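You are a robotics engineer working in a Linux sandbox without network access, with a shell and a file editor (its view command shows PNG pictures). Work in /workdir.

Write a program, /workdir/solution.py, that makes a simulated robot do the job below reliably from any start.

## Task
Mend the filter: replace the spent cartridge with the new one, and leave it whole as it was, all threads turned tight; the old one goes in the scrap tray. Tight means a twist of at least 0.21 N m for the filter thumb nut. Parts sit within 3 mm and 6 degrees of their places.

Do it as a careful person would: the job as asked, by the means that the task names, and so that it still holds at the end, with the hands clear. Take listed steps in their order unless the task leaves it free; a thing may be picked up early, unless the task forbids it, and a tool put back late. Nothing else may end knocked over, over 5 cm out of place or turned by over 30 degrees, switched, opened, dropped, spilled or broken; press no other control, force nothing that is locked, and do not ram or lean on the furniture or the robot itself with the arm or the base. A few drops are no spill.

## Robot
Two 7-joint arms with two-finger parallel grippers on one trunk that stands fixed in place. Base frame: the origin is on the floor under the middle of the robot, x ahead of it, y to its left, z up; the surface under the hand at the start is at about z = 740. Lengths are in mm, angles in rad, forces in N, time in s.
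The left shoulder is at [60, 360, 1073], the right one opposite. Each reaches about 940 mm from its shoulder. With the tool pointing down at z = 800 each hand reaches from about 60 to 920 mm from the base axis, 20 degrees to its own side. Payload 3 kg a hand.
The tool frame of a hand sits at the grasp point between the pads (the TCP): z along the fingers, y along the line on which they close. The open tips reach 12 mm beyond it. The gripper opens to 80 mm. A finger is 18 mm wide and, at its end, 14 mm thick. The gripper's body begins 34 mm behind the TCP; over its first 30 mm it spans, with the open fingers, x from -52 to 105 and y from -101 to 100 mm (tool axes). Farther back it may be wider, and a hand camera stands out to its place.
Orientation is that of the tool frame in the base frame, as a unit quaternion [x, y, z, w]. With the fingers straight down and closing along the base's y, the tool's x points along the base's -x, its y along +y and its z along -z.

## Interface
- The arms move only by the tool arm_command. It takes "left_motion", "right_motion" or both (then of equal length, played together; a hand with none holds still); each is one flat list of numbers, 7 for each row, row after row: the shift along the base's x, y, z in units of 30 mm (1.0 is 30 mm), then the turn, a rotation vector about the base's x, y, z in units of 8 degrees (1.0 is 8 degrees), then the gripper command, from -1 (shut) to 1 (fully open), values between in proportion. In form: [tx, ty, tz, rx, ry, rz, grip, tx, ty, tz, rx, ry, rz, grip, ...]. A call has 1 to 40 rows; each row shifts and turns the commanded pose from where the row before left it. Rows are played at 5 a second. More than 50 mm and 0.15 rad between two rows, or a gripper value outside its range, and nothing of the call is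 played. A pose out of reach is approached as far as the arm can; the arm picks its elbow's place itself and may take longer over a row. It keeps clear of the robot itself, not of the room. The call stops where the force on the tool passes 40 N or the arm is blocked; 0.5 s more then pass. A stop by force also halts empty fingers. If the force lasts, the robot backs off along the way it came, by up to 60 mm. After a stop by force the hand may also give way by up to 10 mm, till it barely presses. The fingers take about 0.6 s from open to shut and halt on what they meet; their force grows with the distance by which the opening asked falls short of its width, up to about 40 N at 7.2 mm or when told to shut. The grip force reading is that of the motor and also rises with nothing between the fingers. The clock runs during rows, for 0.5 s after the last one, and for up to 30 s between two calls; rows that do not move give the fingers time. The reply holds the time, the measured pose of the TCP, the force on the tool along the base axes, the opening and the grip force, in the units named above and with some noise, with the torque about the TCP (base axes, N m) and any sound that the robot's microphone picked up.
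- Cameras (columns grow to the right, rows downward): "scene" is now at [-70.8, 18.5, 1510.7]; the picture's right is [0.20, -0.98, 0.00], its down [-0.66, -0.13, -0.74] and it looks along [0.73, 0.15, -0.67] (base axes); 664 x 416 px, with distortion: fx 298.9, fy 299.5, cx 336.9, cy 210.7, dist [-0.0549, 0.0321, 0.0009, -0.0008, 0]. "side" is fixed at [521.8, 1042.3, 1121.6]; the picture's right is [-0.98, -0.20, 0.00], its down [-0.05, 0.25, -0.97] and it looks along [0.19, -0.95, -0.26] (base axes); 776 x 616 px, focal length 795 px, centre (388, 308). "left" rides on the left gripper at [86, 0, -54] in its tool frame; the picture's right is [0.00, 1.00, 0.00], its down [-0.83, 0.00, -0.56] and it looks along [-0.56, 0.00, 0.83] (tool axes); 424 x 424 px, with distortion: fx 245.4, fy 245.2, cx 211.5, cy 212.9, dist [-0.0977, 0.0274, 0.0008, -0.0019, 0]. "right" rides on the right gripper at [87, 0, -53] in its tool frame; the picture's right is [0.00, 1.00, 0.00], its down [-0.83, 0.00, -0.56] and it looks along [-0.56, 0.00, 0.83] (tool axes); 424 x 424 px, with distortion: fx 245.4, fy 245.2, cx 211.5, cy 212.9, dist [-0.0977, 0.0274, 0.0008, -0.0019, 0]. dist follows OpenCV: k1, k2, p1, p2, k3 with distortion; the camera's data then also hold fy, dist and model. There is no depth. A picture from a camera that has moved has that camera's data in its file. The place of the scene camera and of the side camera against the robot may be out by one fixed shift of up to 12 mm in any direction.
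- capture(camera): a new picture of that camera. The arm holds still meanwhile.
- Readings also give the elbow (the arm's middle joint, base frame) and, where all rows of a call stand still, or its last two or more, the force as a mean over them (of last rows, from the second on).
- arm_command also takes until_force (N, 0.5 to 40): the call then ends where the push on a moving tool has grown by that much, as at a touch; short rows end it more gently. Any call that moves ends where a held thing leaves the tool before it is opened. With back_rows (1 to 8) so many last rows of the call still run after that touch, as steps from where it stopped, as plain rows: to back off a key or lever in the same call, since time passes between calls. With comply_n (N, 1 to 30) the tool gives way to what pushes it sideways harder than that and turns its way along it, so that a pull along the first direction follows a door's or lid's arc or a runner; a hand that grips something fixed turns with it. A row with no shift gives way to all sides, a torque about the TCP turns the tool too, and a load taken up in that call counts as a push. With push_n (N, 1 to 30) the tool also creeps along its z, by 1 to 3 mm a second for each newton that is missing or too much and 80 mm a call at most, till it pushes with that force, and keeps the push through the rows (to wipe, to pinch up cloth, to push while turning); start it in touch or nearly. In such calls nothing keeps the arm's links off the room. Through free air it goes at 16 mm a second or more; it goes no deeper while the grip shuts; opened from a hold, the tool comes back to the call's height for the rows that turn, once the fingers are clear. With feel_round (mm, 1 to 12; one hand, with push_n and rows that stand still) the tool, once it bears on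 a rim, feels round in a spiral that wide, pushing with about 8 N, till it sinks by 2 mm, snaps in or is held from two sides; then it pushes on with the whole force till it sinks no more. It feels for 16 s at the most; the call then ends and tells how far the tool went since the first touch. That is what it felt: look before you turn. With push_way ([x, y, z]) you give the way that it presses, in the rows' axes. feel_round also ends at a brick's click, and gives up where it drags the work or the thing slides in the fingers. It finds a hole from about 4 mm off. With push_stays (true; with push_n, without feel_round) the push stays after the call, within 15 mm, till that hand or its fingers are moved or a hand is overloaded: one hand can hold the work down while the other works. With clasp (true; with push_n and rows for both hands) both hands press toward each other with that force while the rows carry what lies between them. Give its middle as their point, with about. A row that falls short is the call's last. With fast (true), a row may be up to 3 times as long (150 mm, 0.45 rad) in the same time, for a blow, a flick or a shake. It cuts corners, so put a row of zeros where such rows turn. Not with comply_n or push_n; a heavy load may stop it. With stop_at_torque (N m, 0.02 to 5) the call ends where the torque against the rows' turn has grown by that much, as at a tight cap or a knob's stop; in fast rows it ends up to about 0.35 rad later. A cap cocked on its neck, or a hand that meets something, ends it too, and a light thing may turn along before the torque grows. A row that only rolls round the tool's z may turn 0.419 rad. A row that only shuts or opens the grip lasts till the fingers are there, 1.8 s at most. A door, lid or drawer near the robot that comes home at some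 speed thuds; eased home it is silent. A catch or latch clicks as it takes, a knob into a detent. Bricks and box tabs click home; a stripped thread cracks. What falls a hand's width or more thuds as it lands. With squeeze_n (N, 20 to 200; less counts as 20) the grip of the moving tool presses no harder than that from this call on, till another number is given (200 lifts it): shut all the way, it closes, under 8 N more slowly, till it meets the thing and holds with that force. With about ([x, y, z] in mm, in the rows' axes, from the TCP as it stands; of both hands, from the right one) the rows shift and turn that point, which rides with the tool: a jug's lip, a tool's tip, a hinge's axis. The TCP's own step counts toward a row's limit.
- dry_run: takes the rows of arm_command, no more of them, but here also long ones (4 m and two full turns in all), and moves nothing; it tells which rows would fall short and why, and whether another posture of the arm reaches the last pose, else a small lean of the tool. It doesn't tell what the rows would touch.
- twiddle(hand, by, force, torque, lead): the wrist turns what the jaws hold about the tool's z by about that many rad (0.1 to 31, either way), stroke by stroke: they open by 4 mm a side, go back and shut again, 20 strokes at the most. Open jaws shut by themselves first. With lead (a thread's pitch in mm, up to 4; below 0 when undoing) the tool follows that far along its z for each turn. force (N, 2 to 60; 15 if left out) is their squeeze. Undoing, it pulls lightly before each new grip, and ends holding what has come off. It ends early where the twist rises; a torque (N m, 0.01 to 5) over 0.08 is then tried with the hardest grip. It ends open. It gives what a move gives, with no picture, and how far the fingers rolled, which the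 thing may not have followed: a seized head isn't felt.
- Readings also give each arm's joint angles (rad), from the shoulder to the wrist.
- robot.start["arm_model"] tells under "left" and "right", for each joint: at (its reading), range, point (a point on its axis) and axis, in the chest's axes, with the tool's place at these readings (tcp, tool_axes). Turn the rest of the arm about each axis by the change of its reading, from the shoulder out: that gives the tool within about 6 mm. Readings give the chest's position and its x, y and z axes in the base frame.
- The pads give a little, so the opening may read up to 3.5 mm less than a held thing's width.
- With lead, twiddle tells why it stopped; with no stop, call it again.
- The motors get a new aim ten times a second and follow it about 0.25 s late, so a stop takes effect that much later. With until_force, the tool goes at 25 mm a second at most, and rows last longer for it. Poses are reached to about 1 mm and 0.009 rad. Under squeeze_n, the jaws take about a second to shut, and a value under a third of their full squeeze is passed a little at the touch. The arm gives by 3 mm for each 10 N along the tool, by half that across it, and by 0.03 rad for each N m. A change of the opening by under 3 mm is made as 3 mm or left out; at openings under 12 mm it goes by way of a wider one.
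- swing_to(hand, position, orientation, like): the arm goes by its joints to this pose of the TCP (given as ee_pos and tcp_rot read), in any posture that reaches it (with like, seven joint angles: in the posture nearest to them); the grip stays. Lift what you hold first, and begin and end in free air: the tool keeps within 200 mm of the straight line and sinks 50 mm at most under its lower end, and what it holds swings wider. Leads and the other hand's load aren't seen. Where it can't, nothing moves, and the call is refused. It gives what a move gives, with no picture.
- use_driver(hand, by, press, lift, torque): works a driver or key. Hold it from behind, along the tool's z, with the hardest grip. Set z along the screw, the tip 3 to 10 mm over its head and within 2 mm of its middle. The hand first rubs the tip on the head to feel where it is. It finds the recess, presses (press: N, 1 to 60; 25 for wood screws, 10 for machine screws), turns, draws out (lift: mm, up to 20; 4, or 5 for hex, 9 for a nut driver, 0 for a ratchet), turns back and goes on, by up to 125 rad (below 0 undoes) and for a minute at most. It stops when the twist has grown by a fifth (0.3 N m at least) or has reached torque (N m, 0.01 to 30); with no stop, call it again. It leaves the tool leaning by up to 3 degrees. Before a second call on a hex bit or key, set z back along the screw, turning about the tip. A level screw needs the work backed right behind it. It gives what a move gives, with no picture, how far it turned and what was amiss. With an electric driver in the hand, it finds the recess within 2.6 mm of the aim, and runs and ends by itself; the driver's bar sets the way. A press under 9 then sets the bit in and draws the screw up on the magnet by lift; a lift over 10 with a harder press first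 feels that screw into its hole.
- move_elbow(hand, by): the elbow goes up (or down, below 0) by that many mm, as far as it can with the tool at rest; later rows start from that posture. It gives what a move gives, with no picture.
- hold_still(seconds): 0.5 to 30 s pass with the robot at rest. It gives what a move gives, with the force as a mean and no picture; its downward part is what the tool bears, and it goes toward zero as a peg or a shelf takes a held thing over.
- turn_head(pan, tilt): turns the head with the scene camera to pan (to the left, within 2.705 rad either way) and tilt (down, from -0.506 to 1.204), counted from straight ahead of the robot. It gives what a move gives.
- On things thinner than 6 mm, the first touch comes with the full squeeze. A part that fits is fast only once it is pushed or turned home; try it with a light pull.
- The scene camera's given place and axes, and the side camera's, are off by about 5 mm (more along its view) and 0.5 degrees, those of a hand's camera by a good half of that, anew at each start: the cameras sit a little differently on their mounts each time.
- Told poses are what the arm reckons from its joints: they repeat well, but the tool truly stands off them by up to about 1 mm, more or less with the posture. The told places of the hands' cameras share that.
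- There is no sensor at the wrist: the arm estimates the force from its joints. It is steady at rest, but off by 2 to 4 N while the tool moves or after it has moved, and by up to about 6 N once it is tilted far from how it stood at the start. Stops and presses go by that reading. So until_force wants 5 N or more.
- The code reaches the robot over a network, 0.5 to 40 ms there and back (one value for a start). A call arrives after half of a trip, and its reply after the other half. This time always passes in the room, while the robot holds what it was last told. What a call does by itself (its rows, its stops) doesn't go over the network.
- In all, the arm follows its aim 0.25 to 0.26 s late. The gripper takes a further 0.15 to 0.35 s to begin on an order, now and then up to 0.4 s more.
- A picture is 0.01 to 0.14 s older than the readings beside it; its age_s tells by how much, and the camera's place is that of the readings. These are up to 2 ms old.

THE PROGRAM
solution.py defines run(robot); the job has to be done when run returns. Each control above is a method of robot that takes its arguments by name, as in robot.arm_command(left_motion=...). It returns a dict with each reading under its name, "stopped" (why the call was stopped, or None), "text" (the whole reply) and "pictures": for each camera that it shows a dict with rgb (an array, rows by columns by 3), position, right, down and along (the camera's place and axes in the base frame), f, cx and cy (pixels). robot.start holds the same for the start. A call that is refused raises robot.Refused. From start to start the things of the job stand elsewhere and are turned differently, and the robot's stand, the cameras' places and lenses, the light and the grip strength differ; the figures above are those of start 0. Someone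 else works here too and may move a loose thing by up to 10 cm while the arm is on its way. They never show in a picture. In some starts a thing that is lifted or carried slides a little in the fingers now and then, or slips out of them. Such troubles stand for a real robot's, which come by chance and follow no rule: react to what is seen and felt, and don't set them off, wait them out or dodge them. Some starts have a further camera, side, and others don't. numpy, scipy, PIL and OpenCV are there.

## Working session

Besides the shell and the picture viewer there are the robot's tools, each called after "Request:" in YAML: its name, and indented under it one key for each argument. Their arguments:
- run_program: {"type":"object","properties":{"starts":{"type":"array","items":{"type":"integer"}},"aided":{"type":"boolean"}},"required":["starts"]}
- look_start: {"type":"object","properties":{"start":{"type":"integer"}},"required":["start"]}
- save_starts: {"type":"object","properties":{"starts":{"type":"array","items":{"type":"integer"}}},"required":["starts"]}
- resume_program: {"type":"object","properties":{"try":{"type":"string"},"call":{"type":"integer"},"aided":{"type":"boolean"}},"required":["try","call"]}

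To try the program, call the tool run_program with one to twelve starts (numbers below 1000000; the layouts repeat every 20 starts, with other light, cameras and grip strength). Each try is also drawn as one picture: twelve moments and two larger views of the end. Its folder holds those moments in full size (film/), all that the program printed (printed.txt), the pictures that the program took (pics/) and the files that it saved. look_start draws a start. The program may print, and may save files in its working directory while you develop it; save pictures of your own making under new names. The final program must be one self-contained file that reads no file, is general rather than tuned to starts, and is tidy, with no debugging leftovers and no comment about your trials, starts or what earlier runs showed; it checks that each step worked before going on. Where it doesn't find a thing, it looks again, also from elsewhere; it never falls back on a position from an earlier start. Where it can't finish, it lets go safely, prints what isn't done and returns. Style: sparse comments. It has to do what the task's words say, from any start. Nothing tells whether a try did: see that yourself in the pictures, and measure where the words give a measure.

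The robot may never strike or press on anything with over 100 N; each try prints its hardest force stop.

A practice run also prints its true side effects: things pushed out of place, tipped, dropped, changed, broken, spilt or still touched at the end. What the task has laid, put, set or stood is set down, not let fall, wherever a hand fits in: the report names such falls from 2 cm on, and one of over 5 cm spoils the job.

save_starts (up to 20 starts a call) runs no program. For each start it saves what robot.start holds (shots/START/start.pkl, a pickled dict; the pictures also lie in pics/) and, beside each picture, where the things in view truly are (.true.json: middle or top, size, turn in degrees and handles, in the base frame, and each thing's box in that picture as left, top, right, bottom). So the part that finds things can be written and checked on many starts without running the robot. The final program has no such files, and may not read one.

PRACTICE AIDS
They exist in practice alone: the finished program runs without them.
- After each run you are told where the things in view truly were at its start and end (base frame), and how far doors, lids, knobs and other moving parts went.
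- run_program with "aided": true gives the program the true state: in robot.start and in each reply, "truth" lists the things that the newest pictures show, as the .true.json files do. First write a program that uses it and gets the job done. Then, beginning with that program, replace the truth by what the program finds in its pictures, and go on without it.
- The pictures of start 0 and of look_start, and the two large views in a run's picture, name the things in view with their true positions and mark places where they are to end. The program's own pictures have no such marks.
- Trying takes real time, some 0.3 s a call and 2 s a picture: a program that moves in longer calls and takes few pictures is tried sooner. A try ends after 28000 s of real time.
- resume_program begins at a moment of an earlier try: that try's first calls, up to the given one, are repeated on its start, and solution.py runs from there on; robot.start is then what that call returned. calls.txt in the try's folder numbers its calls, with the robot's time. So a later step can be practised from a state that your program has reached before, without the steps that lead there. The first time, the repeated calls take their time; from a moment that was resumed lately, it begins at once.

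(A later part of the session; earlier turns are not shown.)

```bash
cd /workdir && sed -n 1,520p solution.py
```

```text
"""Changes the cartridge of a water filter.

The thumb nut, the bowl and the pressure plate come off and are set aside, the spent cartridge goes
into the scrap tray, and the filter is built up again around the new one. Things are found by fitting
their outlines to the pictures. A pose is six numbers: a point and a direction. Units: mm and degrees.
"""
import copy
from collections import namedtuple
from contextlib import suppress
from itertools import product

import cv2
import numpy as np
from scipy.spatial.transform import Rotation as Rot

UP = np.array([0.0, 0.0, 1.0])
TABLE, BOARD, TRAY_FLOOR, BASE, BLOCK, ROD_TOP = 740, 749, 753, 757, 791, 906


def unit(v):
    return v / np.maximum(np.linalg.norm(v, axis=-1, keepdims=True), 1e-9)


def heading(degrees):
    a = np.radians(degrees)
    return np.stack([np.cos(a), np.sin(a), 0 * a], -1)


def azimuth(v):
    return np.degrees(np.arctan2(v[1], v[0]))


def apart(a, b):
    return np.hypot(a[..., 0] - b[..., 0], a[..., 1] - b[..., 1])


def lean_of(pose):
    return np.degrees(np.arccos(np.clip(unit(pose[3:])[2], -1, 1)))


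def rings(pose, profile):
    """Points on circles (radius, height) round the axis of a pose."""
    across = unit(np.cross(pose[3:], [0.3, 0.9, 0.1]))
    ring = heading(np.arange(0, 360, 30.0))[:, :2] @ [across, np.cross(pose[3:], across)]
    return np.concatenate([pose[:3] + z * pose[3:] + r * ring for r, z in profile])


# ---------------------------------------------------------------- pictures and outlines

def colour(light=0.0, blue=0.0, red=0.0):
    """Weights of the log colour channels; steps in such a mix don't depend on exposure or cast."""
    return tuple(light / 3 + blue * np.array([-0.6, -0.4, 1.0]) + red * np.array([1.0, -1.0, 0.0]))


GREY = colour(light=1)
Edges = namedtuple('Edges', 'pixel normal length outer')


class View:
    """A picture with its camera; a hand's own fingers and palm are masked out.

    In a signed view an outline has to differ from its surroundings the way that its colour says.
    """

    def __init__(self, pic, mount=(0,) * 6, opening=None, signed=True):
        self.told = np.array(pic['position'], float), np.array([pic['right'], pic['down'], pic['along']], float)
        self.focal = np.array([pic['f'], pic.get('fy', pic['f'])])
        self.centre = np.array([pic['cx'], pic['cy']])
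        self.dist = np.array(pic.get('dist', [0.0] * 5), float)
        self.log = np.log(np.asarray(pic['rgb'], np.float32) + 10)
        self.free = np.zeros(self.log.shape[:2], bool)
        self.free[2:-2, 2:-2] = True
        if opening is not None:
            rows, cols = np.indices(self.free.shape)
            self.free &= (rows < 380) & ((rows < 271) | (abs(cols - self.centre[0]) < 1.03 * opening - 7))
        self.taken = self.faint = np.zeros_like(self.free)
        self.signed = signed
        self.cache = {}
        self.remount(mount)

    def less(self, things, backdrop=None):
        """The same view, in which these things' outlines count for nothing else and none is missed on the backdrop."""
        mask, area = np.zeros((2, *self.free.shape), np.uint8)
        for thing in things:
            pixel, normal, length, outer = (x[0] for x in thing.shape[0].edges(self, thing.pose[None]))
            along = normal[:, ::-1] * [-1, 1] * (np.minimum(length, 40)[:, None] / 2 + 1)
            strokes = np.stack([pixel - along, pixel + along], 1)[outer]
            cv2.polylines(mask, np.rint(strokes).astype(np.int32), False, 1, 6)
        if backdrop:
            pixels = np.concatenate([piece.edges(self, backdrop.pose[None]).pixel[0] for piece in backdrop.shape])
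            cv2.fillConvexPoly(area, cv2.convexHull(np.rint(pixels).astype(np.int32)), 1)
        view = copy.copy(self)
        view.taken, view.faint = mask > 0, cv2.dilate(area, np.ones((7, 7))) > 0
        return view

    def share(self, thing):
        """How much of a thing's outline lies in the picture."""
        e = thing.shape[0].edges(self, thing.pose[None])
        return np.sum(e.length * self.free[self.index(e.pixel)]) / (np.sum(e.length) + 1e-6)

    def remount(self, mount):
        eye, axes = self.told
        self.eye = eye + np.asarray(mount[:3]) @ axes
        self.axes = Rot.from_rotvec(mount[3:]).as_matrix() @ axes

    def local(self, points):
        return (points - self.eye) @ self.axes.T

    def pixel(self, local):
        depth = np.maximum(local[..., 2], 5)
        x, y = np.clip(local[..., 0] / depth, -2, 2), np.clip(local[..., 1] / depth, -2, 2)
        k1, k2, p1, p2 = self.dist[:4]
        r2 = x * x + y * y
        k = 1 + r2 * (k1 + k2 * r2)
        return np.stack([x * k + 2 * p1 * x * y + p2 * (r2 + 2 * x * x),
                         y * k + 2 * p2 * x * y + p1 * (r2 + 2 * y * y)], -1) * self.focal + self.centre

    def rays(self, pixels):
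        flat = cv2.undistortPoints(((pixels - self.centre) / self.focal).reshape(-1, 1, 2), np.eye(3), self.dist)
        return np.c_[flat[:, 0], np.ones(len(flat))] @ self.axes

    def index(self, pixels):
        h, w = self.free.shape
        at = np.rint(pixels).astype(int)
        return np.clip(at[..., 1], 0, h - 1), np.clip(at[..., 0], 0, w - 1)

    def where(self, points):
        return self.index(self.pixel(self.local(points)))

    def shade(self, mix, blur):
        if (mix, blur) not in self.cache:
            self.cache[mix, blur] = cv2.GaussianBlur(self.log @ np.float32(mix), (0, 0), blur)
        return self.cache[mix, blur]

    def blue(self, points):
        return np.median(self.shade(colour(blue=1), 1.2)[self.where(points)])

    def brown(self, blur):
        """Where most pixels are not much redder, bluer or lighter than the table."""
        limits = (colour(red=1), 0.42), (colour(blue=1), 0.2), (GREY, 0.2)
        shades = [(self.shade(mix, 1.2), limit) for mix, limit in limits]
        inside = np.all([shade < np.median(shade[:270]) + limit for shade, limit in shades], 0)
        return cv2.GaussianBlur(np.float32(inside), (0, 0), blur) > 0.7

    def slope(self, mix, blur):
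        """Gradient of a colour mix, scaled so that a step peaks at its own height."""
        if (mix, blur, 'slope') not in self.cache:
            down, right = np.gradient(self.shade(mix, blur))
            self.cache[mix, blur, 'slope'] = np.dstack([right, down]) * np.float32(2.5 * np.hypot(blur, 1))
        return self.cache[mix, blur, 'slope']

    def edges(self, point, tangent, outward, shown, outer):
        """Projects short pieces of edge that are given in the camera's axes."""
        plane = np.cross(tangent, point)
        plane *= np.where(np.sum(plane * outward, -1, keepdims=True) < 0, -1, 1)
        size = np.hypot(plane[..., 0], plane[..., 1]) + 1e-9
        length = self.focal[0] * size / np.maximum(point[..., 2], 5) ** 2
        return Edges(self.pixel(point), plane[..., :2] / size[..., None], length * shown * np.where(outer, 1, 0.35),
                     outer)


class Turned:
    """Rims and flanks of a turned part at (centre, axis); its profile runs from bore to bore, foot first.

    Seen from under the foot, the foot's rim looks wider by `lip`.
    """

    def __init__(self, profile, mixes, contrast, opaque=True, blur=1.2, lip=0):
        self.profile, self.mixes, self.contrast, self.opaque, self.blur = profile, mixes, contrast, opaque, blur
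        self.screens = profile[1:-1] if opaque else []
        runs = np.diff(profile, axis=0)
        normals = np.degrees(np.arctan2(-runs[:, 0], runs[:, 1]))
        normals = np.r_[normals[0], normals, normals[-1]]
        rows = []
        for k, (r, z) in enumerate(profile):
            if normals[k + 1] >= normals[k]:
                n = int(np.clip(2 * r, 12, 36))
                rows += [(r, z, (i + 0.5) * 360 / n, *normals[k:k + 2], 0, 2 * np.pi * r / n) for i in range(n)]
            if abs(normals[k + 1]) < 1:
                n = int(np.clip(runs[k, 1] / 5, 2, 14))
                step = runs[k, 1] / n
                rows += [(r, z + (i + 0.5) * step, 0, 0, 0, side, step) for i in range(n) for side in (-1, 1)]
        self.r, self.z, angle, a, b, self.side, self.step = np.array(rows, float).T
        self.lip = lip * (self.z == profile[0][1])
        self.round, self.a, self.b = (heading(x).T[:2] for x in (angle, a, b))

    def edges(self, view, poses):
        centre, axis = view.local(poses[:, :3]), unit(poses[:, 3:]) @ view.axes.T
        height = -np.sum(centre * axis, 1, keepdims=True)
        toward = -centre - height * axis
        away = np.linalg.norm(toward, axis=1, keepdims=True) + 1e-6
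        frame = np.stack([toward / away, np.cross(axis, toward / away), axis], 1)
        flank, r = self.side != 0, self.r + self.lip * (height < self.z)
        c = np.where(flank, np.minimum(r / away, 1), self.round[0])
        s = np.where(flank, self.side * np.sqrt(1 - c * c), self.round[1])
        a, b = (n[0] * (away * c - r) + n[1] * (height - self.z) > 0 for n in (self.a, self.b))
        outer = np.where(flank, away > r, a != b)
        shown = (outer | (a & b & ~flank & self.opaque)) & (r * view.focal[0] > 3.2 * np.hypot(away, height))
        for radius, z in self.screens:
            t = (z - self.z) / (height - self.z + 1e-6)
            crosses = np.hypot(r * c * (1 - t) + t * away, r * s * (1 - t)) < radius - 0.2
            shown &= ~(crosses & (t > 1e-3))
            outer &= ~(crosses & (t < -1e-3))

        def vector(out, around, along):
            return np.stack([out * c - around * s, out * s + around * c, along + 0 * c], -1) @ frame
        return view.edges(centre[:, None] + vector(r, 0, self.z), vector(0, self.step * ~flank, self.step * flank),
                          vector(self.a[0] + self.b[0], 0, self.a[1] + self.b[1]), shown, outer)


class Slab:
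    """Outline of a level box at (centre of its foot, direction of its length)."""

    def __init__(self, length, width, low, high, corner, mixes, contrast):
        self.mixes, self.contrast, self.blur = mixes, contrast, 1.2
        rows = []
        for turn, depth, span in ((0, length, width), (90, width, length), (180, length, width), (270, width, length)):
            out, along = heading(turn), heading(turn + 90)
            n = int(np.clip(span / 9, 8, 20))
            step = (span - 2 * corner) / n
            for k in np.arange(n) - (n - 1) / 2:
                rows += [(out * depth / 2 + along * k * step + z * UP, along * step, out, face)
                         for z, face in ((low, -UP), (high, UP))]
        self.elements = np.array(rows).transpose(1, 0, 2)

    def edges(self, view, poses):
        x = unit(poses[:, 3:] * [1, 1, 0])
        frame = np.stack([x, np.cross(UP, x), UP + 0 * x], 1) @ view.axes.T
        point, tangent, a, b = (e @ frame for e in self.elements)
        point = point + view.local(poses[:, :3])[:, None]
        outer = (np.sum(a * point, -1) < 0) != (np.sum(b * point, -1) < 0)
        return view.edges(point, tangent, a + b, outer, outer)


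def support(piece, view, poses, blur=0):
    """A piece's edges at each pose, the length of each that is in the picture, and how well it is seen there."""
    e = piece.edges(view, poses)
    at = view.index(e.pixel)
    slopes = [view.slope(mix, max(blur, piece.blur))[at] for mix in (GREY, *piece.mixes)]
    across = np.array([-np.einsum('...k,...k', g, e.normal) for g in slopes])
    power = np.array([np.einsum('...k,...k', g, g) for g in slopes])
    floor = np.array([0.1] + [piece.contrast] * len(piece.mixes))[:, None, None] ** 2
    aligned = (2 * across ** 2 - power) / (power + floor)
    rim = np.max((across * abs(across) / (power + floor))[1:] if view.signed else aligned, 0)
    match = np.where(view.taken[at], 0, np.where(e.outer, rim, aligned[0]))
    return e, e.length * view.free[at] * np.where(view.faint[at], np.maximum(match, 0), 1), match


def agreement(shape, view, poses, blur=0):
    """How well the picture bears out the shape at each pose: about 0 for clutter, 1 at best."""
    poses = np.atleast_2d(poses)
    if len(poses) > 600:
        return np.concatenate([agreement(shape, view, p, blur) for p in np.array_split(poses, len(poses) // 300)])
    total = seen = whole = 0
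    for piece in shape:
        e, shown, match = support(piece, view, poses, blur)
        total += np.sum(shown * match, 1)
        seen += np.sum(shown, 1)
        whole += np.sum(e.length, 1)
    return total / np.maximum(seen, 0.75 * whole + 1e-6)


def merit(thing, view, pose):
    """The agreement at one pose. A brown thing has to show all round, since any strip of table has two sides."""
    score = agreement(thing.shape, view, pose)[0]
    if not thing.brown:
        return score
    e, shown, match = support(thing.shape[0], view, pose[None])
    weights = shown[0, :, None] * (e.normal[0] @ heading(np.arange(0, 180, 7.5))[:, :2].T) ** 2
    return min(score, np.min(match[0] @ weights / (weights.sum(0) + 1e-6)) + 0.15)


def open_foot(view, pose):
    """Evidence that the lying bowl is open at this pose's foot: one wall tints the view there, two do beside it."""
    axis, end = pose[3:], pose[:3] - 48.5 * pose[3:]
    sight = unit(end - view.eye)
    facing = axis @ sight
    near = unit(facing * axis - sight) * np.sign(facing)
    arc = end + 26 * heading(np.arange(-55, 56, 5))[:, :2] @ [near, np.cross(axis, near)]
    at = view.where(arc + np.arange(-10, 11)[:, None, None] * unit(axis - facing * sight))
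    tint = view.shade(colour(blue=1), 1.2)[at]
    step = max(np.median(tint[k + 2:k + 6].mean(0) - tint[k - 5:k - 1].mean(0)) for k in range(5, 16))
    return np.clip(5 * abs(facing) - 1.2, 0, 1) * (view.free[at].mean() > 0.7) * (step - 0.085)


def nearest_edges(view, piece, e, reach):
    """For each piece of edge, the distance along its normal to the picture's edge, and a weight."""
    pixel, normal, length, outer = (x[0] for x in e)
    steps = np.arange(-reach, reach + 0.1, 0.5)
    at = (pixel[:, None] + steps[:, None] * normal[:, None]).astype(np.float32)
    blur = max(piece.blur, 2 * (reach > 5))
    grey, *own = (-np.sum(cv2.remap(view.slope(mix, blur), at, None, cv2.INTER_LINEAR) * normal[:, None], -1)
                  for mix in (GREY, *piece.mixes))
    rim = np.max(own, 0) / piece.contrast
    if not view.signed:
        rim = np.maximum(np.max(np.abs(own), 0) / piece.contrast, abs(grey) / 0.2)
    strength = np.where(outer[:, None], rim, abs(grey) / 0.1)
    left, mid, right = strength[:, :-2], strength[:, 1:-1], strength[:, 2:]
    peaks = np.where((mid > left) & (mid >= right), mid * np.exp(-(steps[1:-1] / reach) ** 2), 0)
    best = np.arange(len(at)), peaks.argmax(1)
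    left, mid, right = left[best], mid[best], right[best]
    offset = steps[1:-1][best[1]] + 0.25 * np.clip((right - left) / np.maximum(2 * mid - left - right, 1e-6), -1, 1)
    weight = np.minimum(length / 4, 1) * view.free[view.index(pixel)] * (peaks[best] > 0)
    return offset, weight * mid * mid / (mid * mid + 1)


def settle(model, start, spread, reaches=(6, 4, 3, 2.5)):
    """Robust least squares of the edges that model(x) lists onto the pictures' edges.

    `spread` says how far each of x may stray from `start`.
    """
    start, spread = np.array(start, float), np.array(spread, float)
    x, loose = start.copy(), np.flatnonzero(spread)
    for reach in reaches:
        now = model(x)
        offset, weight = (np.concatenate(c) for c in zip(*(nearest_edges(*item, reach) for item in now)))
        slopes = np.zeros((len(offset), len(loose)))
        for column, k in enumerate(loose):
            nudged = model(x + np.eye(len(x))[k] * spread[k] / 1000)
            slopes[:, column] = 1000 * np.concatenate([np.sum((b.pixel - a.pixel) * a.normal, -1)[0]
                                                       for (_, _, a), (_, _, b) in zip(now, nudged)])
        step = np.zeros(len(loose))
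        for scale in (reach / 1.5, reach / 2, reach / 3, reach / 3):
            w = weight / (1 + ((offset - slopes @ step) / scale) ** 2) ** 2
            step = np.linalg.solve(slopes.T @ (w[:, None] * slopes) + np.eye(len(loose)),
                                   slopes.T @ (w * offset) - (x - start)[loose] / spread[loose])
        x[loose] += step * spread[loose]
    return x


def outline(shape, views, pose):
    return [(view, piece, piece.edges(view, pose[None])) for view in views for piece in shape]


Match = namedtuple('Match', 'score pose')
POSSIBLE, LIKELY, SURE = 0.35, 0.47, 0.6


def refine(thing, views, pose, spread, reaches=(6, 4, 3, 2.5)):
    """Fits a thing to the pictures. It keeps its lean unless the last number of the spread frees that."""
    def posed(x):
        return np.r_[x[:3], unit(x[3:] if spread[5] else np.r_[unit(x[3:5]) * np.hypot(*pose[3:5]), pose[5]])]
    fitted = posed(settle(lambda x: outline(thing.shape, views, posed(x)), pose, spread, reaches))
    return Match(np.mean([merit(thing, view, fitted) for view in views]), fitted)


def refit(part, views, pose):
    """Fits a part in any stance, at a small loss against the plain ones."""
    score, pose = refine(part, views, pose, [10, 10, 10, .4, .4, .4], (12, 10, 8, 6, 4, 3, 2.5))
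    return Match(score + part.handicap(pose) - 0.07, pose)


def leaning(part, views, pose):
    """Three matches of a tall part that is propped up, near the first view's line of sight to this pose."""
    shifts = np.array(list(product(range(-18, 19, 9), range(-18, 19, 9), range(-8, 41, 12))))
    centres = pose[:3] + shifts @ [*views[0].axes[:2], unit(views[0].eye - pose[:3])]
    axes = [heading(way) * np.sin(lean) + UP * np.cos(lean)
            for way in range(0, 360, 12) for lean in np.radians(range(20, 90 if part.two_ended else 170, 14))]
    poses = np.array([np.r_[centre, axis] for centre, axis in product(centres, axes)])
    scores = sum(agreement(part.shape, view, poses, 4.5) for view in views)
    return [refit(part, views, pose) for pose in poses[np.argsort(-scores)[:3]]]


def best(matches):
    return max(matches, key=lambda m: m.score, default=Match(0.0, None))


# ---------------------------------------------------------------- the things of the job

class Fixture:
    """A box-like thing that stands level at a known height."""

    brown = False

    def __init__(self, name, shape, level, size, period, step):
        self.name, self.shape, self.levels, self.size = name, shape, [level], size
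        self.stances = [(0, heading(np.arange(0, period, step)))]
        self.pose = None

    def spread(self, pose):
        return [10, 10, 0, 0.1, 0.1, 0]


class Part:
    """A turned part. `grips` is the TCP's height over its centre with the tool upright and at 45 degrees."""

    levels = [TABLE, BOARD, TRAY_FLOOR, BASE, BLOCK]
    brown = False

    def __init__(self, name, shape, radius, height, seat, width, grips, tilt, leans):
        self.name, self.shape, self.size, self.radius, self.height = name, shape, radius, radius, height
        self.width, self.grips, self.tilt = width, grips, tilt
        self.profile = np.array(shape[0].profile, float)
        self.profile[:, 0] *= radius / self.profile[:, 0].max()
        self.seat = seat + height / 2
        self.tall, self.two_ended = height > 2 * radius, 180 not in leans
        self.stances = []
        for lean in leans:
            ways = heading(np.arange(0, 180 if self.two_ended else 360, 15.0) if 0 < lean < 180 else np.zeros(1))
            self.stances.append((self.rest(lean), ways * np.sin(np.radians(lean)) + UP * np.cos(np.radians(lean))))
        self.pose = None

    def obstacle(self):
        lean = lean_of(self.pose)
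        top = self.pose[2] + self.rest(180 - lean)
        if not 10 < lean < 170:
            return column(self.pose, top, self.radius)
        length = self.height * np.sin(np.radians(lean)) + 2 * self.radius * abs(self.pose[5])
        return column(self.pose, top, 0, length, 2 * self.radius, unit(self.pose[3:5]))

    def handicap(self, pose):
        """What a flat part's score loses when its boss is up, since the boss's rims show only faintly."""
        taper = self.profile[1, 0] - self.profile[-2, 0]
        return 0 if self.tall else 0.012 * max(taper * pose[5], 0)

    def points(self, pose):
        return rings(pose, [*self.profile, self.profile[1] * [0.6, 1]])

    def rest(self, lean):
        """Height of the centre over the lowest point."""
        return np.max(self.profile @ [np.sin(np.radians(lean)), -np.cos(np.radians(lean))])

    def spread(self, pose):
        turn = 0.3 * (abs(pose[5]) < 0.99)
        return [10, 10, 0, turn, turn, 0]


def make_things():
    blue = colour(blue=1)
    tube = [(5.5, -37.5), (20.8, -37.5), (20.8, 37.5), (5.5, 37.5)]
    board = Fixture('board', [Slab(600, 250, 0, 9, 0, [colour(light=0.7, blue=1)], 0.15)], TABLE, 55, 180, 4)
    head = Fixture('filter head', [Slab(150, 130, 8, 8.5, 0, [blue], 0.12),
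                                   Slab(79, 79, 12.5, 41, 6, [colour(light=-1)], 0.25)], BOARD, 65, 180, 7.5)
    tray = Fixture('scrap tray', [Slab(120, 120, 0, 30, 10, [colour(red=1)], 0.25)], BOARD, 60, 90, 10)
    knob = Turned([(4, -8), (8, -8), (8, -5.5), (14.1, -2), (14.1, 7.6), (4, 7.6)],
                  [colour(light=-0.7, blue=0.6)], 0.25)
    glass = Turned([(5, -48.5), (27.2, -48.5), (27.2, 44), (24.5, 48.5), (5, 48.5)], [blue], 0.06, False, 2, 1.8)
    hole = Turned([(0, 47.9), (5, 47.9), (5, 48.1), (0, 48.1)], [colour(blue=-1)], 0.05, False)
    disc = Turned([(4.5, -8), (22.1, -8), (22.1, -3), (12, -3), (12, 8), (4.5, 8)], [colour(blue=-1)], 0.25)
    brown = Turned(tube, [colour(light=-0.3, red=2), colour(red=-0.5), colour(light=0.7), colour(light=-0.7)], 0.12)
    white = Turned(tube, [blue, colour(light=0.3)], 0.12)
    nut = Part('thumb nut', [knob], radius=14.3, height=16, seat=888, width=28.5,
               grips=(6.5, 9.5), tilt=0, leans=(0, 45, 90, 180))
    bowl = Part('bowl', [glass, hole, hole], radius=29, height=97, seat=BLOCK, width=58,
                grips=(36.5, 29.5), tilt=0, leans=(0, 90, 180))
    plate = Part('pressure plate', [disc], radius=22, height=16, seat=866, width=24,
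                 grips=(12, 15), tilt=0, leans=(0, 90, 135, 180))
    spent, new = (Part(name, [shape], radius=21, height=75, seat=BLOCK, width=42,
                       grips=(23.5, 23.5), tilt=45, leans=(0, 90))
                  for name, shape in (('spent cartridge', brown), ('new cartridge', white)))
    spent.brown = True
    return board, head, tray, nut, bowl, plate, spent, new


def column(at, top, radius=0.0, length=0.0, width=0.0, way=(1.0, 0.0)):
    """An obstacle: a rounded rectangle that reaches up to `top`."""
    return [at[0], at[1], way[0], way[1], length / 2, width / 2, radius, top]


def gaps(points, columns):
    x, y, c, s, length, width, radius, _ = np.asarray(columns, float).T
    dx, dy = points[:, :1] - x, points[:, 1:2] - y
    return np.hypot(np.maximum(abs(dx * c + dy * s) - length, 0), np.maximum(abs(dy * c - dx * s) - width, 0)) - radius


class Bench:
    """What is known of where everything is."""

    def __init__(self):
        self.board, self.head, self.tray, *self.parts = make_things()
        self.nut, self.bowl, self.plate, self.spent, self.new = self.parts
        self.stack = [self.spent, self.plate, self.bowl, self.nut]

    def loose(self):
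        return [part for part in self.parts if part.pose is not None and part not in self.stack]

    def under(self, part):
        """What lies under this part in the mended filter."""
        order = [self.new, self.plate, self.bowl, self.nut]
        return order[:order.index(part)] if part in order else []

    def seated(self, part):
        return np.r_[self.head.pose[:2], part.seat, UP]

    def put_head(self, pose):
        for part in self.stack:
            if part.pose is None:
                part.pose = np.r_[pose[:2], part.seat, UP]
            else:
                part.pose[:2] += pose[:2] - self.head.pose[:2]
        self.head.pose = pose

    def place(self, back, left, z=TABLE):
        """A point given from the board's middle: away from the robot, and to its left."""
        along = self.board.pose[3:] * np.sign(self.board.pose[4])
        return np.r_[self.board.pose[:2], z] + back * np.cross(along, UP) + left * along

    def surfaces(self):
        """Table, board, filter head, tray floor, and the leaflet's stand behind the board."""
        if self.board.pose is None:
            return [column((600, 0), TABLE, length=800, width=1200)]
        way, head = self.board.pose[3:], self.head.pose
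        found = [column(self.place(0, -15), TABLE, 0, 1250, 830, way), column(self.board.pose, BOARD, 0, 600, 250, way),
                 column(head, BASE, 0, 150, 130, head[3:]), column(head, BLOCK, 0, 80, 80, head[3:]),
                 column(self.place(270, 245), BLOCK + 1, 0, 630, 240, way)]
        if self.tray.pose is not None:
            found.append(column(self.tray.pose, TRAY_FLOOR, 0, 116, 116, self.tray.pose[3:]))
        return found

    def obstacles(self, without=()):
        """What the hands must keep clear of: also a wall on the right, clutter on the left and the leaning leaflet."""
        found = self.surfaces() + [column((0, 0), TABLE, 3000)]
        if self.board.pose is not None:
            way, head = self.board.pose[3:], self.head.pose
            found += [column(head, 783, 0, 152, 16, head[3:]), column(head, 797, 37), column(head, ROD_TOP, 4),
                      column(self.place(100, 900), 1010, 0, 520, 800, way),
                      column(self.place(0, -760), 2000, 0, 200, 2000, way)]
            found += [column(self.place(270 + (z - TABLE) * 0.53, 245), z + 28, 0, 630, 240, way)
                      for z in range(BLOCK, 1000, 28)]
        if self.tray.pose is not None:
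```

Request:
run_program:
  starts: [195,196,197,198,199,200,201,202,203,204,205,206]

```text
start 195: the program ran to its end; ended at 836 s after 316 calls; force stops 0; side effects: none; picture: runs/068_start195/film.png
truly, at the start (base frame, mm): filter head middle [644.0, -29.0, 828.0], turned -78.0 degrees; new cartridge middle [625.0, -210.0, 786.0], turned -116.0 degrees; pressure plate middle [644.0, -29.0, 874.0], turned -78.0 degrees; filter bowl middle [644.0, -29.0, 840.0], turned -78.0 degrees; filter thumb nut middle [644.0, -29.0, 896.0], turned -78.0 degrees; spent cartridge middle [644.0, -29.0, 828.0], turned -78.0 degrees; scrap top [602.0, 153.0, 753.0], turned -91.0 degrees; scrap tray middle [602.0, 153.0, 764.0], turned -91.0 degrees
truly, at the end (base frame, mm): filter head middle [644.0, -28.0, 828.0], turned -78.0 degrees; new cartridge middle [644.0, -29.0, 828.0], turned -101.0 degrees; pressure plate middle [643.0, -29.0, 874.0], turned -77.0 degrees; filter bowl middle [644.0, -28.0, 840.0], turned -77.0 degrees; filter thumb nut middle [644.0, -28.0, 896.0], turned -64.0 degrees; spent cartridge middle [594.0, 155.0, 790.0], turned -75.0 degrees; scrap top [602.0, 153.0, 753.0], turned -91.0 degrees
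The filter has its new cartridge and is tight; the spent one is in the scrap tray.

start 196: the program ran to its end; ended at 878 s after 326 calls; force stops 0; side effects: none; picture: runs/068_start196/film.png
truly, at the start (base frame, mm): filter head middle [690.0, -85.0, 828.0], turned -78.0 degrees; new cartridge middle [577.0, -273.0, 786.0], turned -99.0 degrees; pressure plate middle [690.0, -85.0, 874.0], turned -78.0 degrees; filter bowl middle [690.0, -85.0, 840.0], turned -78.0 degrees; filter thumb nut middle [690.0, -85.0, 896.0], turned -78.0 degrees; spent cartridge middle [690.0, -85.0, 828.0], turned -78.0 degrees; scrap top [639.0, 140.0, 753.0], turned -87.0 degrees; scrap tray middle [639.0, 140.0, 764.0], turned -87.0 degrees; filter parts board middle [689.0, -57.0, 744.0], turned -87.0 degrees
truly, at the end (base frame, mm): filter head middle [689.0, -85.0, 828.0], turned -78.0 degrees; new cartridge middle [690.0, -86.0, 828.0], turned -100.0 degrees; pressure plate middle [690.0, -85.0, 874.0], turned -78.0 degrees; filter bowl middle [690.0, -86.0, 840.0], turned -78.0 degrees; filter thumb nut middle [689.0, -85.0, 896.0], turned -67.0 degrees; spent cartridge middle [632.0, 140.0, 790.0], turned -63.0 degrees; scrap top [639.0, 141.0, 753.0], turned -87.0 degrees
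The filter has its new cartridge and is tight; the spent one is in the scrap tray.

start 197: the program ran to its end; ended at 874 s after 340 calls; force stops 0; side effects: none; picture: runs/068_start197/film.png
truly, at the start (base frame, mm): filter head middle [722.0, 124.0, 828.0], turned -92.0 degrees; new cartridge middle [557.0, -37.0, 786.0], turned 43.0 degrees; pressure plate middle [722.0, 124.0, 874.0], turned -92.0 degrees; filter bowl middle [722.0, 124.0, 840.0], turned -92.0 degrees; filter thumb nut middle [722.0, 124.0, 896.0], turned -92.0 degrees; spent cartridge middle [722.0, 124.0, 828.0], turned -92.0 degrees; scrap top [649.0, 311.0, 753.0], turned -93.0 degrees; scrap tray middle [649.0, 311.0, 764.0], turned -93.0 degrees
truly, at the end (base frame, mm): filter head middle [722.0, 124.0, 828.0], turned -92.0 degrees; new cartridge middle [723.0, 123.0, 828.0], turned 59.0 degrees; pressure plate middle [723.0, 124.0, 874.0], turned -91.0 degrees; filter bowl middle [721.0, 123.0, 840.0], turned -90.0 degrees; filter thumb nut middle [722.0, 124.0, 896.0], turned -96.0 degrees; spent cartridge middle [637.0, 315.0, 790.0], turned -76.0 degrees; scrap top [650.0, 311.0, 753.0], turned -93.0 degrees
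Setback: the spent cartridge slipped out
Setback: the thumb nut slipped out
The filter has its new cartridge and is tight; the spent one is in the scrap tray.

start 198: the program ran to its end; ended at 834 s after 307 calls; force stops 0; side effects: none; picture: runs/068_start198/film.png
truly, at the start (base frame, mm): filter head middle [653.0, 4.0, 828.0], turned -88.0 degrees; new cartridge middle [599.0, -251.0, 786.0], turned 34.0 degrees; pressure plate middle [653.0, 4.0, 874.0], turned -88.0 degrees; filter bowl middle [653.0, 4.0, 840.0], turned -88.0 degrees; filter thumb nut middle [653.0, 4.0, 896.0], turned -88.0 degrees; spent cartridge middle [653.0, 4.0, 828.0], turned -88.0 degrees; scrap top [581.0, 176.0, 753.0], turned -84.0 degrees; scrap tray middle [581.0, 176.0, 764.0], turned -84.0 degrees
truly, at the end (base frame, mm): filter head middle [653.0, 4.0, 828.0], turned -89.0 degrees; new cartridge middle [653.0, 4.0, 828.0], turned 49.0 degrees; pressure plate middle [653.0, 4.0, 874.0], turned -89.0 degrees; filter bowl middle [653.0, 3.0, 840.0], turned -88.0 degrees; filter thumb nut middle [653.0, 4.0, 896.0], turned -78.0 degrees; spent cartridge middle [574.0, 176.0, 790.0], turned -89.0 degrees; scrap top [581.0, 176.0, 753.0], turned -84.0 degrees
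The filter has its new cartridge and is tight; the spent one is in the scrap tray.

start 199: the program ran to its end; ended at 1032 s after 432 calls; force stops 0; side effects: none; picture: runs/068_start199/film.png
truly, at the start (base frame, mm): filter head middle [670.0, 65.0, 828.0], turned -73.0 degrees; new cartridge middle [646.0, -103.0, 786.0], turned 42.0 degrees; pressure plate middle [670.0, 65.0, 874.0], turned -73.0 degrees; filter bowl middle [670.0, 65.0, 840.0], turned -73.0 degrees; filter thumb nut middle [670.0, 65.0, 896.0], turned -73.0 degrees; spent cartridge middle [670.0, 65.0, 828.0], turned -73.0 degrees; scrap top [596.0, 236.0, 753.0], turned -86.0 degrees; scrap tray middle [596.0, 236.0, 764.0], turned -86.0 degrees; filter parts board middle [650.0, 39.0, 744.0], turned -86.0 degrees
truly, at the end (base frame, mm): filter head middle [670.0, 65.0, 828.0], turned -73.0 degrees; new cartridge middle [670.0, 65.0, 828.0], turned 58.0 degrees; pressure plate middle [671.0, 65.0, 874.0], turned -74.0 degrees; filter bowl middle [671.0, 65.0, 840.0], turned -72.0 degrees; filter thumb nut middle [670.0, 65.0, 896.0], turned -159.0 degrees; spent cartridge middle [583.0, 236.0, 790.0], turned -60.0 degrees; scrap top [596.0, 236.0, 753.0], turned -86.0 degrees
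Setback: the thumb nut slipped out
Setback: the thumb nut has moved
Setback: the thumb nut slipped out
Setback: the thumb nut slid past the thread
The filter has its new cartridge and is tight; the spent one is in the scrap tray.

start 200: the program ran to its end; ended at 822 s after 301 calls; force stops 0; side effects: none; picture: runs/068_start200/film.png
truly, at the start (base frame, mm): filter head middle [711.0, 113.0, 828.0], turned -67.0 degrees; new cartridge middle [637.0, -82.0, 786.0], turned -92.0 degrees; pressure plate middle [711.0, 113.0, 874.0], turned -67.0 degrees; filter bowl middle [711.0, 113.0, 840.0], turned -67.0 degrees; filter thumb nut middle [711.0, 113.0, 896.0], turned -67.0 degrees; spent cartridge middle [711.0, 113.0, 828.0], turned -67.0 degrees; scrap top [639.0, 321.0, 753.0], turned -85.0 degrees; scrap tray middle [639.0, 321.0, 764.0], turned -85.0 degrees
truly, at the end (base frame, mm): filter head middle [711.0, 113.0, 828.0], turned -67.0 degrees; new cartridge middle [711.0, 113.0, 828.0], turned -77.0 degrees; pressure plate middle [712.0, 113.0, 874.0], turned -68.0 degrees; filter bowl middle [712.0, 112.0, 840.0], turned -67.0 degrees; filter thumb nut middle [711.0, 113.0, 896.0], turned -67.0 degrees; spent cartridge middle [626.0, 323.0, 790.0], turned -53.0 degrees; scrap top [639.0, 321.0, 753.0], turned -85.0 degrees
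The filter has its new cartridge and is tight; the spent one is in the scrap tray.

start 201: the program ran to its end; ended at 916 s after 533 calls; force stops 0; side effects: wf cartridge on the floor; picture: runs/068_start201/film.png
truly, at the start (base frame, mm): filter head middle [663.0, 42.0, 828.0], turned -88.0 degrees; new cartridge middle [543.0, -106.0, 786.0], turned -67.0 degrees; pressure plate middle [663.0, 42.0, 874.0], turned -88.0 degrees; filter bowl middle [663.0, 42.0, 840.0], turned -88.0 degrees; filter thumb nut middle [663.0, 42.0, 896.0], turned -88.0 degrees; spent cartridge middle [663.0, 42.0, 828.0], turned -88.0 degrees; scrap top [614.0, 239.0, 753.0], turned -91.0 degrees; filter parts board middle [649.0, 38.0, 744.0], turned -91.0 degrees; scrap tray middle [614.0, 239.0, 764.0], turned -91.0 degrees
truly, at the end (base frame, mm): filter head middle [663.0, 42.0, 828.0], turned -88.0 degrees; new cartridge middle [537.0, 64.0, 21.0], turned 63.0 degrees; pressure plate middle [446.0, 26.0, 748.0], turned -87.0 degrees; filter bowl middle [382.0, -133.0, 789.0], turned -88.0 degrees; filter thumb nut middle [473.0, 123.0, 748.0], turned -28.0 degrees; spent cartridge middle [607.0, 238.0, 790.0], turned -74.0 degrees; scrap top [614.0, 239.0, 753.0], turned -91.0 degrees
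truly, parts that move: mailer right inner wall turns from 90 (shut) to 0 (open) degrees: -0 at the start, -0 to -0 on the way, -0 at the end; mailer right wall top turns from 90 (shut) to 0 (open) degrees: -0 at the start, -0 to -0 on the way, -0 at the end; mailer right back ear turns from 90 (shut) to 0 (open) degrees: 0 at the start, 0 to 0 on the way, 0 at the end; mailer right lid wing turns from 90 (shut) to 0 (open) degrees: 0 at the start, 0 to 0 on the way, 0 at the end; mailer right outer wall turns from 90 (shut) to 0 (open) degrees: -0 at the start, -0 to -0 on the way, -0 at the end; mailer right front ear turns from 90 (shut) to 0 (open) degrees: -0 at the start, -0 to -0 on the way, -0 at the end
Setback: the thumb nut slipped out
Setback: the new cartridge slipped out
Stopped, because the new cartridge was not found. Not done: fit the new cartridge; fit the pressure plate; fit the bowl; screw the thumb nut tight; see that the spent cartridge is still in the tray

start 202: the program ran to its end; ended at 832 s after 316 calls; force stops 0; side effects: none; picture: runs/068_start202/film.png
truly, at the start (base frame, mm): filter head middle [622.0, 20.0, 828.0], turned -98.0 degrees; new cartridge middle [596.0, -179.0, 786.0], turned -169.0 degrees; pressure plate middle [622.0, 20.0, 874.0], turned -98.0 degrees; filter bowl middle [622.0, 20.0, 840.0], turned -98.0 degrees; filter thumb nut middle [622.0, 20.0, 896.0], turned -98.0 degrees; spent cartridge middle [622.0, 20.0, 828.0], turned -98.0 degrees; scrap top [590.0, 230.0, 753.0], turned -91.0 degrees; scrap tray middle [590.0, 230.0, 764.0], turned -91.0 degrees; filter parts board middle [627.0, 30.0, 744.0], turned -91.0 degrees
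truly, at the end (base frame, mm): filter head middle [622.0, 20.0, 828.0], turned -98.0 degrees; new cartridge middle [622.0, 20.0, 828.0], turned -153.0 degrees; pressure plate middle [622.0, 20.0, 874.0], turned -98.0 degrees; filter bowl middle [623.0, 19.0, 840.0], turned -98.0 degrees; filter thumb nut middle [622.0, 20.0, 896.0], turned -95.0 degrees; spent cartridge middle [579.0, 225.0, 790.0], turned -85.0 degrees; scrap top [590.0, 230.0, 753.0], turned -91.0 degrees
Setback: the thumb nut has moved
The filter has its new cartridge and is tight; the spent one is in the scrap tray.

start 203: the program ran to its end; ended at 820 s after 298 calls; force stops 0; side effects: none; picture: runs/068_start203/film.png
truly, at the start (base frame, mm): filter head middle [638.0, 53.0, 828.0], turned -97.0 degrees; new cartridge middle [558.0, -112.0, 786.0], turned -78.0 degrees; pressure plate middle [638.0, 53.0, 874.0], turned -97.0 degrees; filter bowl middle [638.0, 53.0, 840.0], turned -97.0 degrees; filter thumb nut middle [638.0, 53.0, 896.0], turned -97.0 degrees; spent cartridge middle [638.0, 53.0, 828.0], turned -97.0 degrees; scrap top [644.0, 245.0, 753.0], turned -93.0 degrees; scrap tray middle [644.0, 245.0, 764.0], turned -93.0 degrees; filter parts board middle [675.0, 43.0, 744.0], turned -93.0 degrees
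truly, at the end (base frame, mm): filter head middle [637.0, 53.0, 828.0], turned -97.0 degrees; new cartridge middle [638.0, 53.0, 828.0], turned -63.0 degrees; pressure plate middle [638.0, 53.0, 874.0], turned -97.0 degrees; filter bowl middle [637.0, 54.0, 840.0], turned -106.0 degrees; filter thumb nut middle [637.0, 53.0, 896.0], turned 86.0 degrees; spent cartridge middle [633.0, 243.0, 790.0], turned -83.0 degrees; scrap top [644.0, 245.0, 753.0], turned -93.0 degrees
The filter has its new cartridge and is tight; the spent one is in the scrap tray.

start 204: the program ran to its end; ended at 913 s after 365 calls; force stops 0; side effects: none; picture: runs/068_start204/film.png
truly, at the start (base frame, mm): filter head middle [640.0, 125.0, 828.0], turned -76.0 degrees; new cartridge middle [645.0, -73.0, 786.0], turned 135.0 degrees; pressure plate middle [640.0, 125.0, 874.0], turned -76.0 degrees; filter bowl middle [640.0, 125.0, 840.0], turned -76.0 degrees; filter thumb nut middle [640.0, 125.0, 896.0], turned -76.0 degrees; spent cartridge middle [640.0, 125.0, 828.0], turned -76.0 degrees; scrap top [595.0, 292.0, 753.0], turned -87.0 degrees; scrap tray middle [595.0, 292.0, 764.0], turned -87.0 degrees; filter parts board middle [645.0, 94.0, 744.0], turned -87.0 degrees
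truly, at the end (base frame, mm): filter head middle [638.0, 123.0, 828.0], turned -76.0 degrees; new cartridge middle [639.0, 123.0, 828.0], turned 150.0 degrees; pressure plate middle [639.0, 123.0, 874.0], turned -75.0 degrees; filter bowl middle [639.0, 123.0, 840.0], turned -176.0 degrees; filter thumb nut middle [638.0, 123.0, 896.0], turned -68.0 degrees; spent cartridge middle [582.0, 286.0, 790.0], turned -59.0 degrees; scrap top [594.0, 291.0, 753.0], turned -87.0 degrees
Setback: the bowl slipped out
The filter has its new cartridge and is tight; the spent one is in the scrap tray.

start 205: the program ran to its end; ended at 1052 s after 455 calls; force stops 1, the hardest at 40 N; side effects: none; picture: runs/068_start205/film.png
truly, at the start (base frame, mm): filter head middle [727.0, 63.0, 828.0], turned -74.0 degrees; new cartridge middle [632.0, -71.0, 786.0], turned -85.0 degrees; pressure plate middle [727.0, 63.0, 874.0], turned -74.0 degrees; filter bowl middle [727.0, 63.0, 840.0], turned -74.0 degrees; filter thumb nut middle [727.0, 63.0, 896.0], turned -74.0 degrees; spent cartridge middle [727.0, 63.0, 828.0], turned -74.0 degrees; scrap top [675.0, 262.0, 753.0], turned -86.0 degrees; scrap tray middle [675.0, 262.0, 764.0], turned -86.0 degrees; filter parts board middle [730.0, 65.0, 744.0], turned -86.0 degrees
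truly, at the end (base frame, mm): filter head middle [726.0, 63.0, 828.0], turned -75.0 degrees; new cartridge middle [728.0, 63.0, 828.0], turned -78.0 degrees; pressure plate middle [727.0, 63.0, 874.0], turned -75.0 degrees; filter bowl middle [726.0, 64.0, 840.0], turned -28.0 degrees; filter thumb nut middle [726.0, 63.0, 896.0], turned -47.0 degrees; spent cartridge middle [660.0, 256.0, 790.0], turned -60.0 degrees; scrap top [674.0, 262.0, 753.0], turned -86.0 degrees
Setback: the new cartridge slipped out
Setback: the new cartridge slipped out
Setback: stopped in row 4 (left hand): the force on the tool passed its limit at 40 N (the readings are from after the stop); the commanded pose is now the measured one
Setback: the new cartridge slipped out
The filter has its new cartridge and is tight; the spent one is in the scrap tray.

start 206: the program ran to its end; ended at 1046 s after 436 calls; force stops 0; side effects: none; picture: runs/068_start206/film.png
truly, at the start (base frame, mm): filter head middle [716.0, -9.0, 828.0], turned -84.0 degrees; new cartridge middle [554.0, -253.0, 786.0], turned 62.0 degrees; pressure plate middle [716.0, -9.0, 874.0], turned -84.0 degrees; filter bowl middle [716.0, -9.0, 840.0], turned -84.0 degrees; filter thumb nut middle [716.0, -9.0, 896.0], turned -84.0 degrees; spent cartridge middle [716.0, -9.0, 828.0], turned -84.0 degrees; scrap top [643.0, 174.0, 753.0], turned -91.0 degrees; scrap tray middle [643.0, 174.0, 764.0], turned -91.0 degrees; water filter leaflet middle [952.0, 214.0, 873.0], turned -95.0 degrees
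truly, at the end (base frame, mm): filter head middle [716.0, -9.0, 828.0], turned -84.0 degrees; new cartridge middle [716.0, -10.0, 828.0], turned 77.0 degrees; pressure plate middle [716.0, -10.0, 874.0], turned -83.0 degrees; filter bowl middle [716.0, -10.0, 840.0], turned -84.0 degrees; filter thumb nut middle [716.0, -9.0, 896.0], turned -85.0 degrees; spent cartridge middle [636.0, 177.0, 790.0], turned -82.0 degrees; scrap top [642.0, 174.0, 753.0], turned -91.0 degrees
Setback: the thumb nut has moved
The filter has its new cartridge and is tight; the spent one is in the scrap tray.
```

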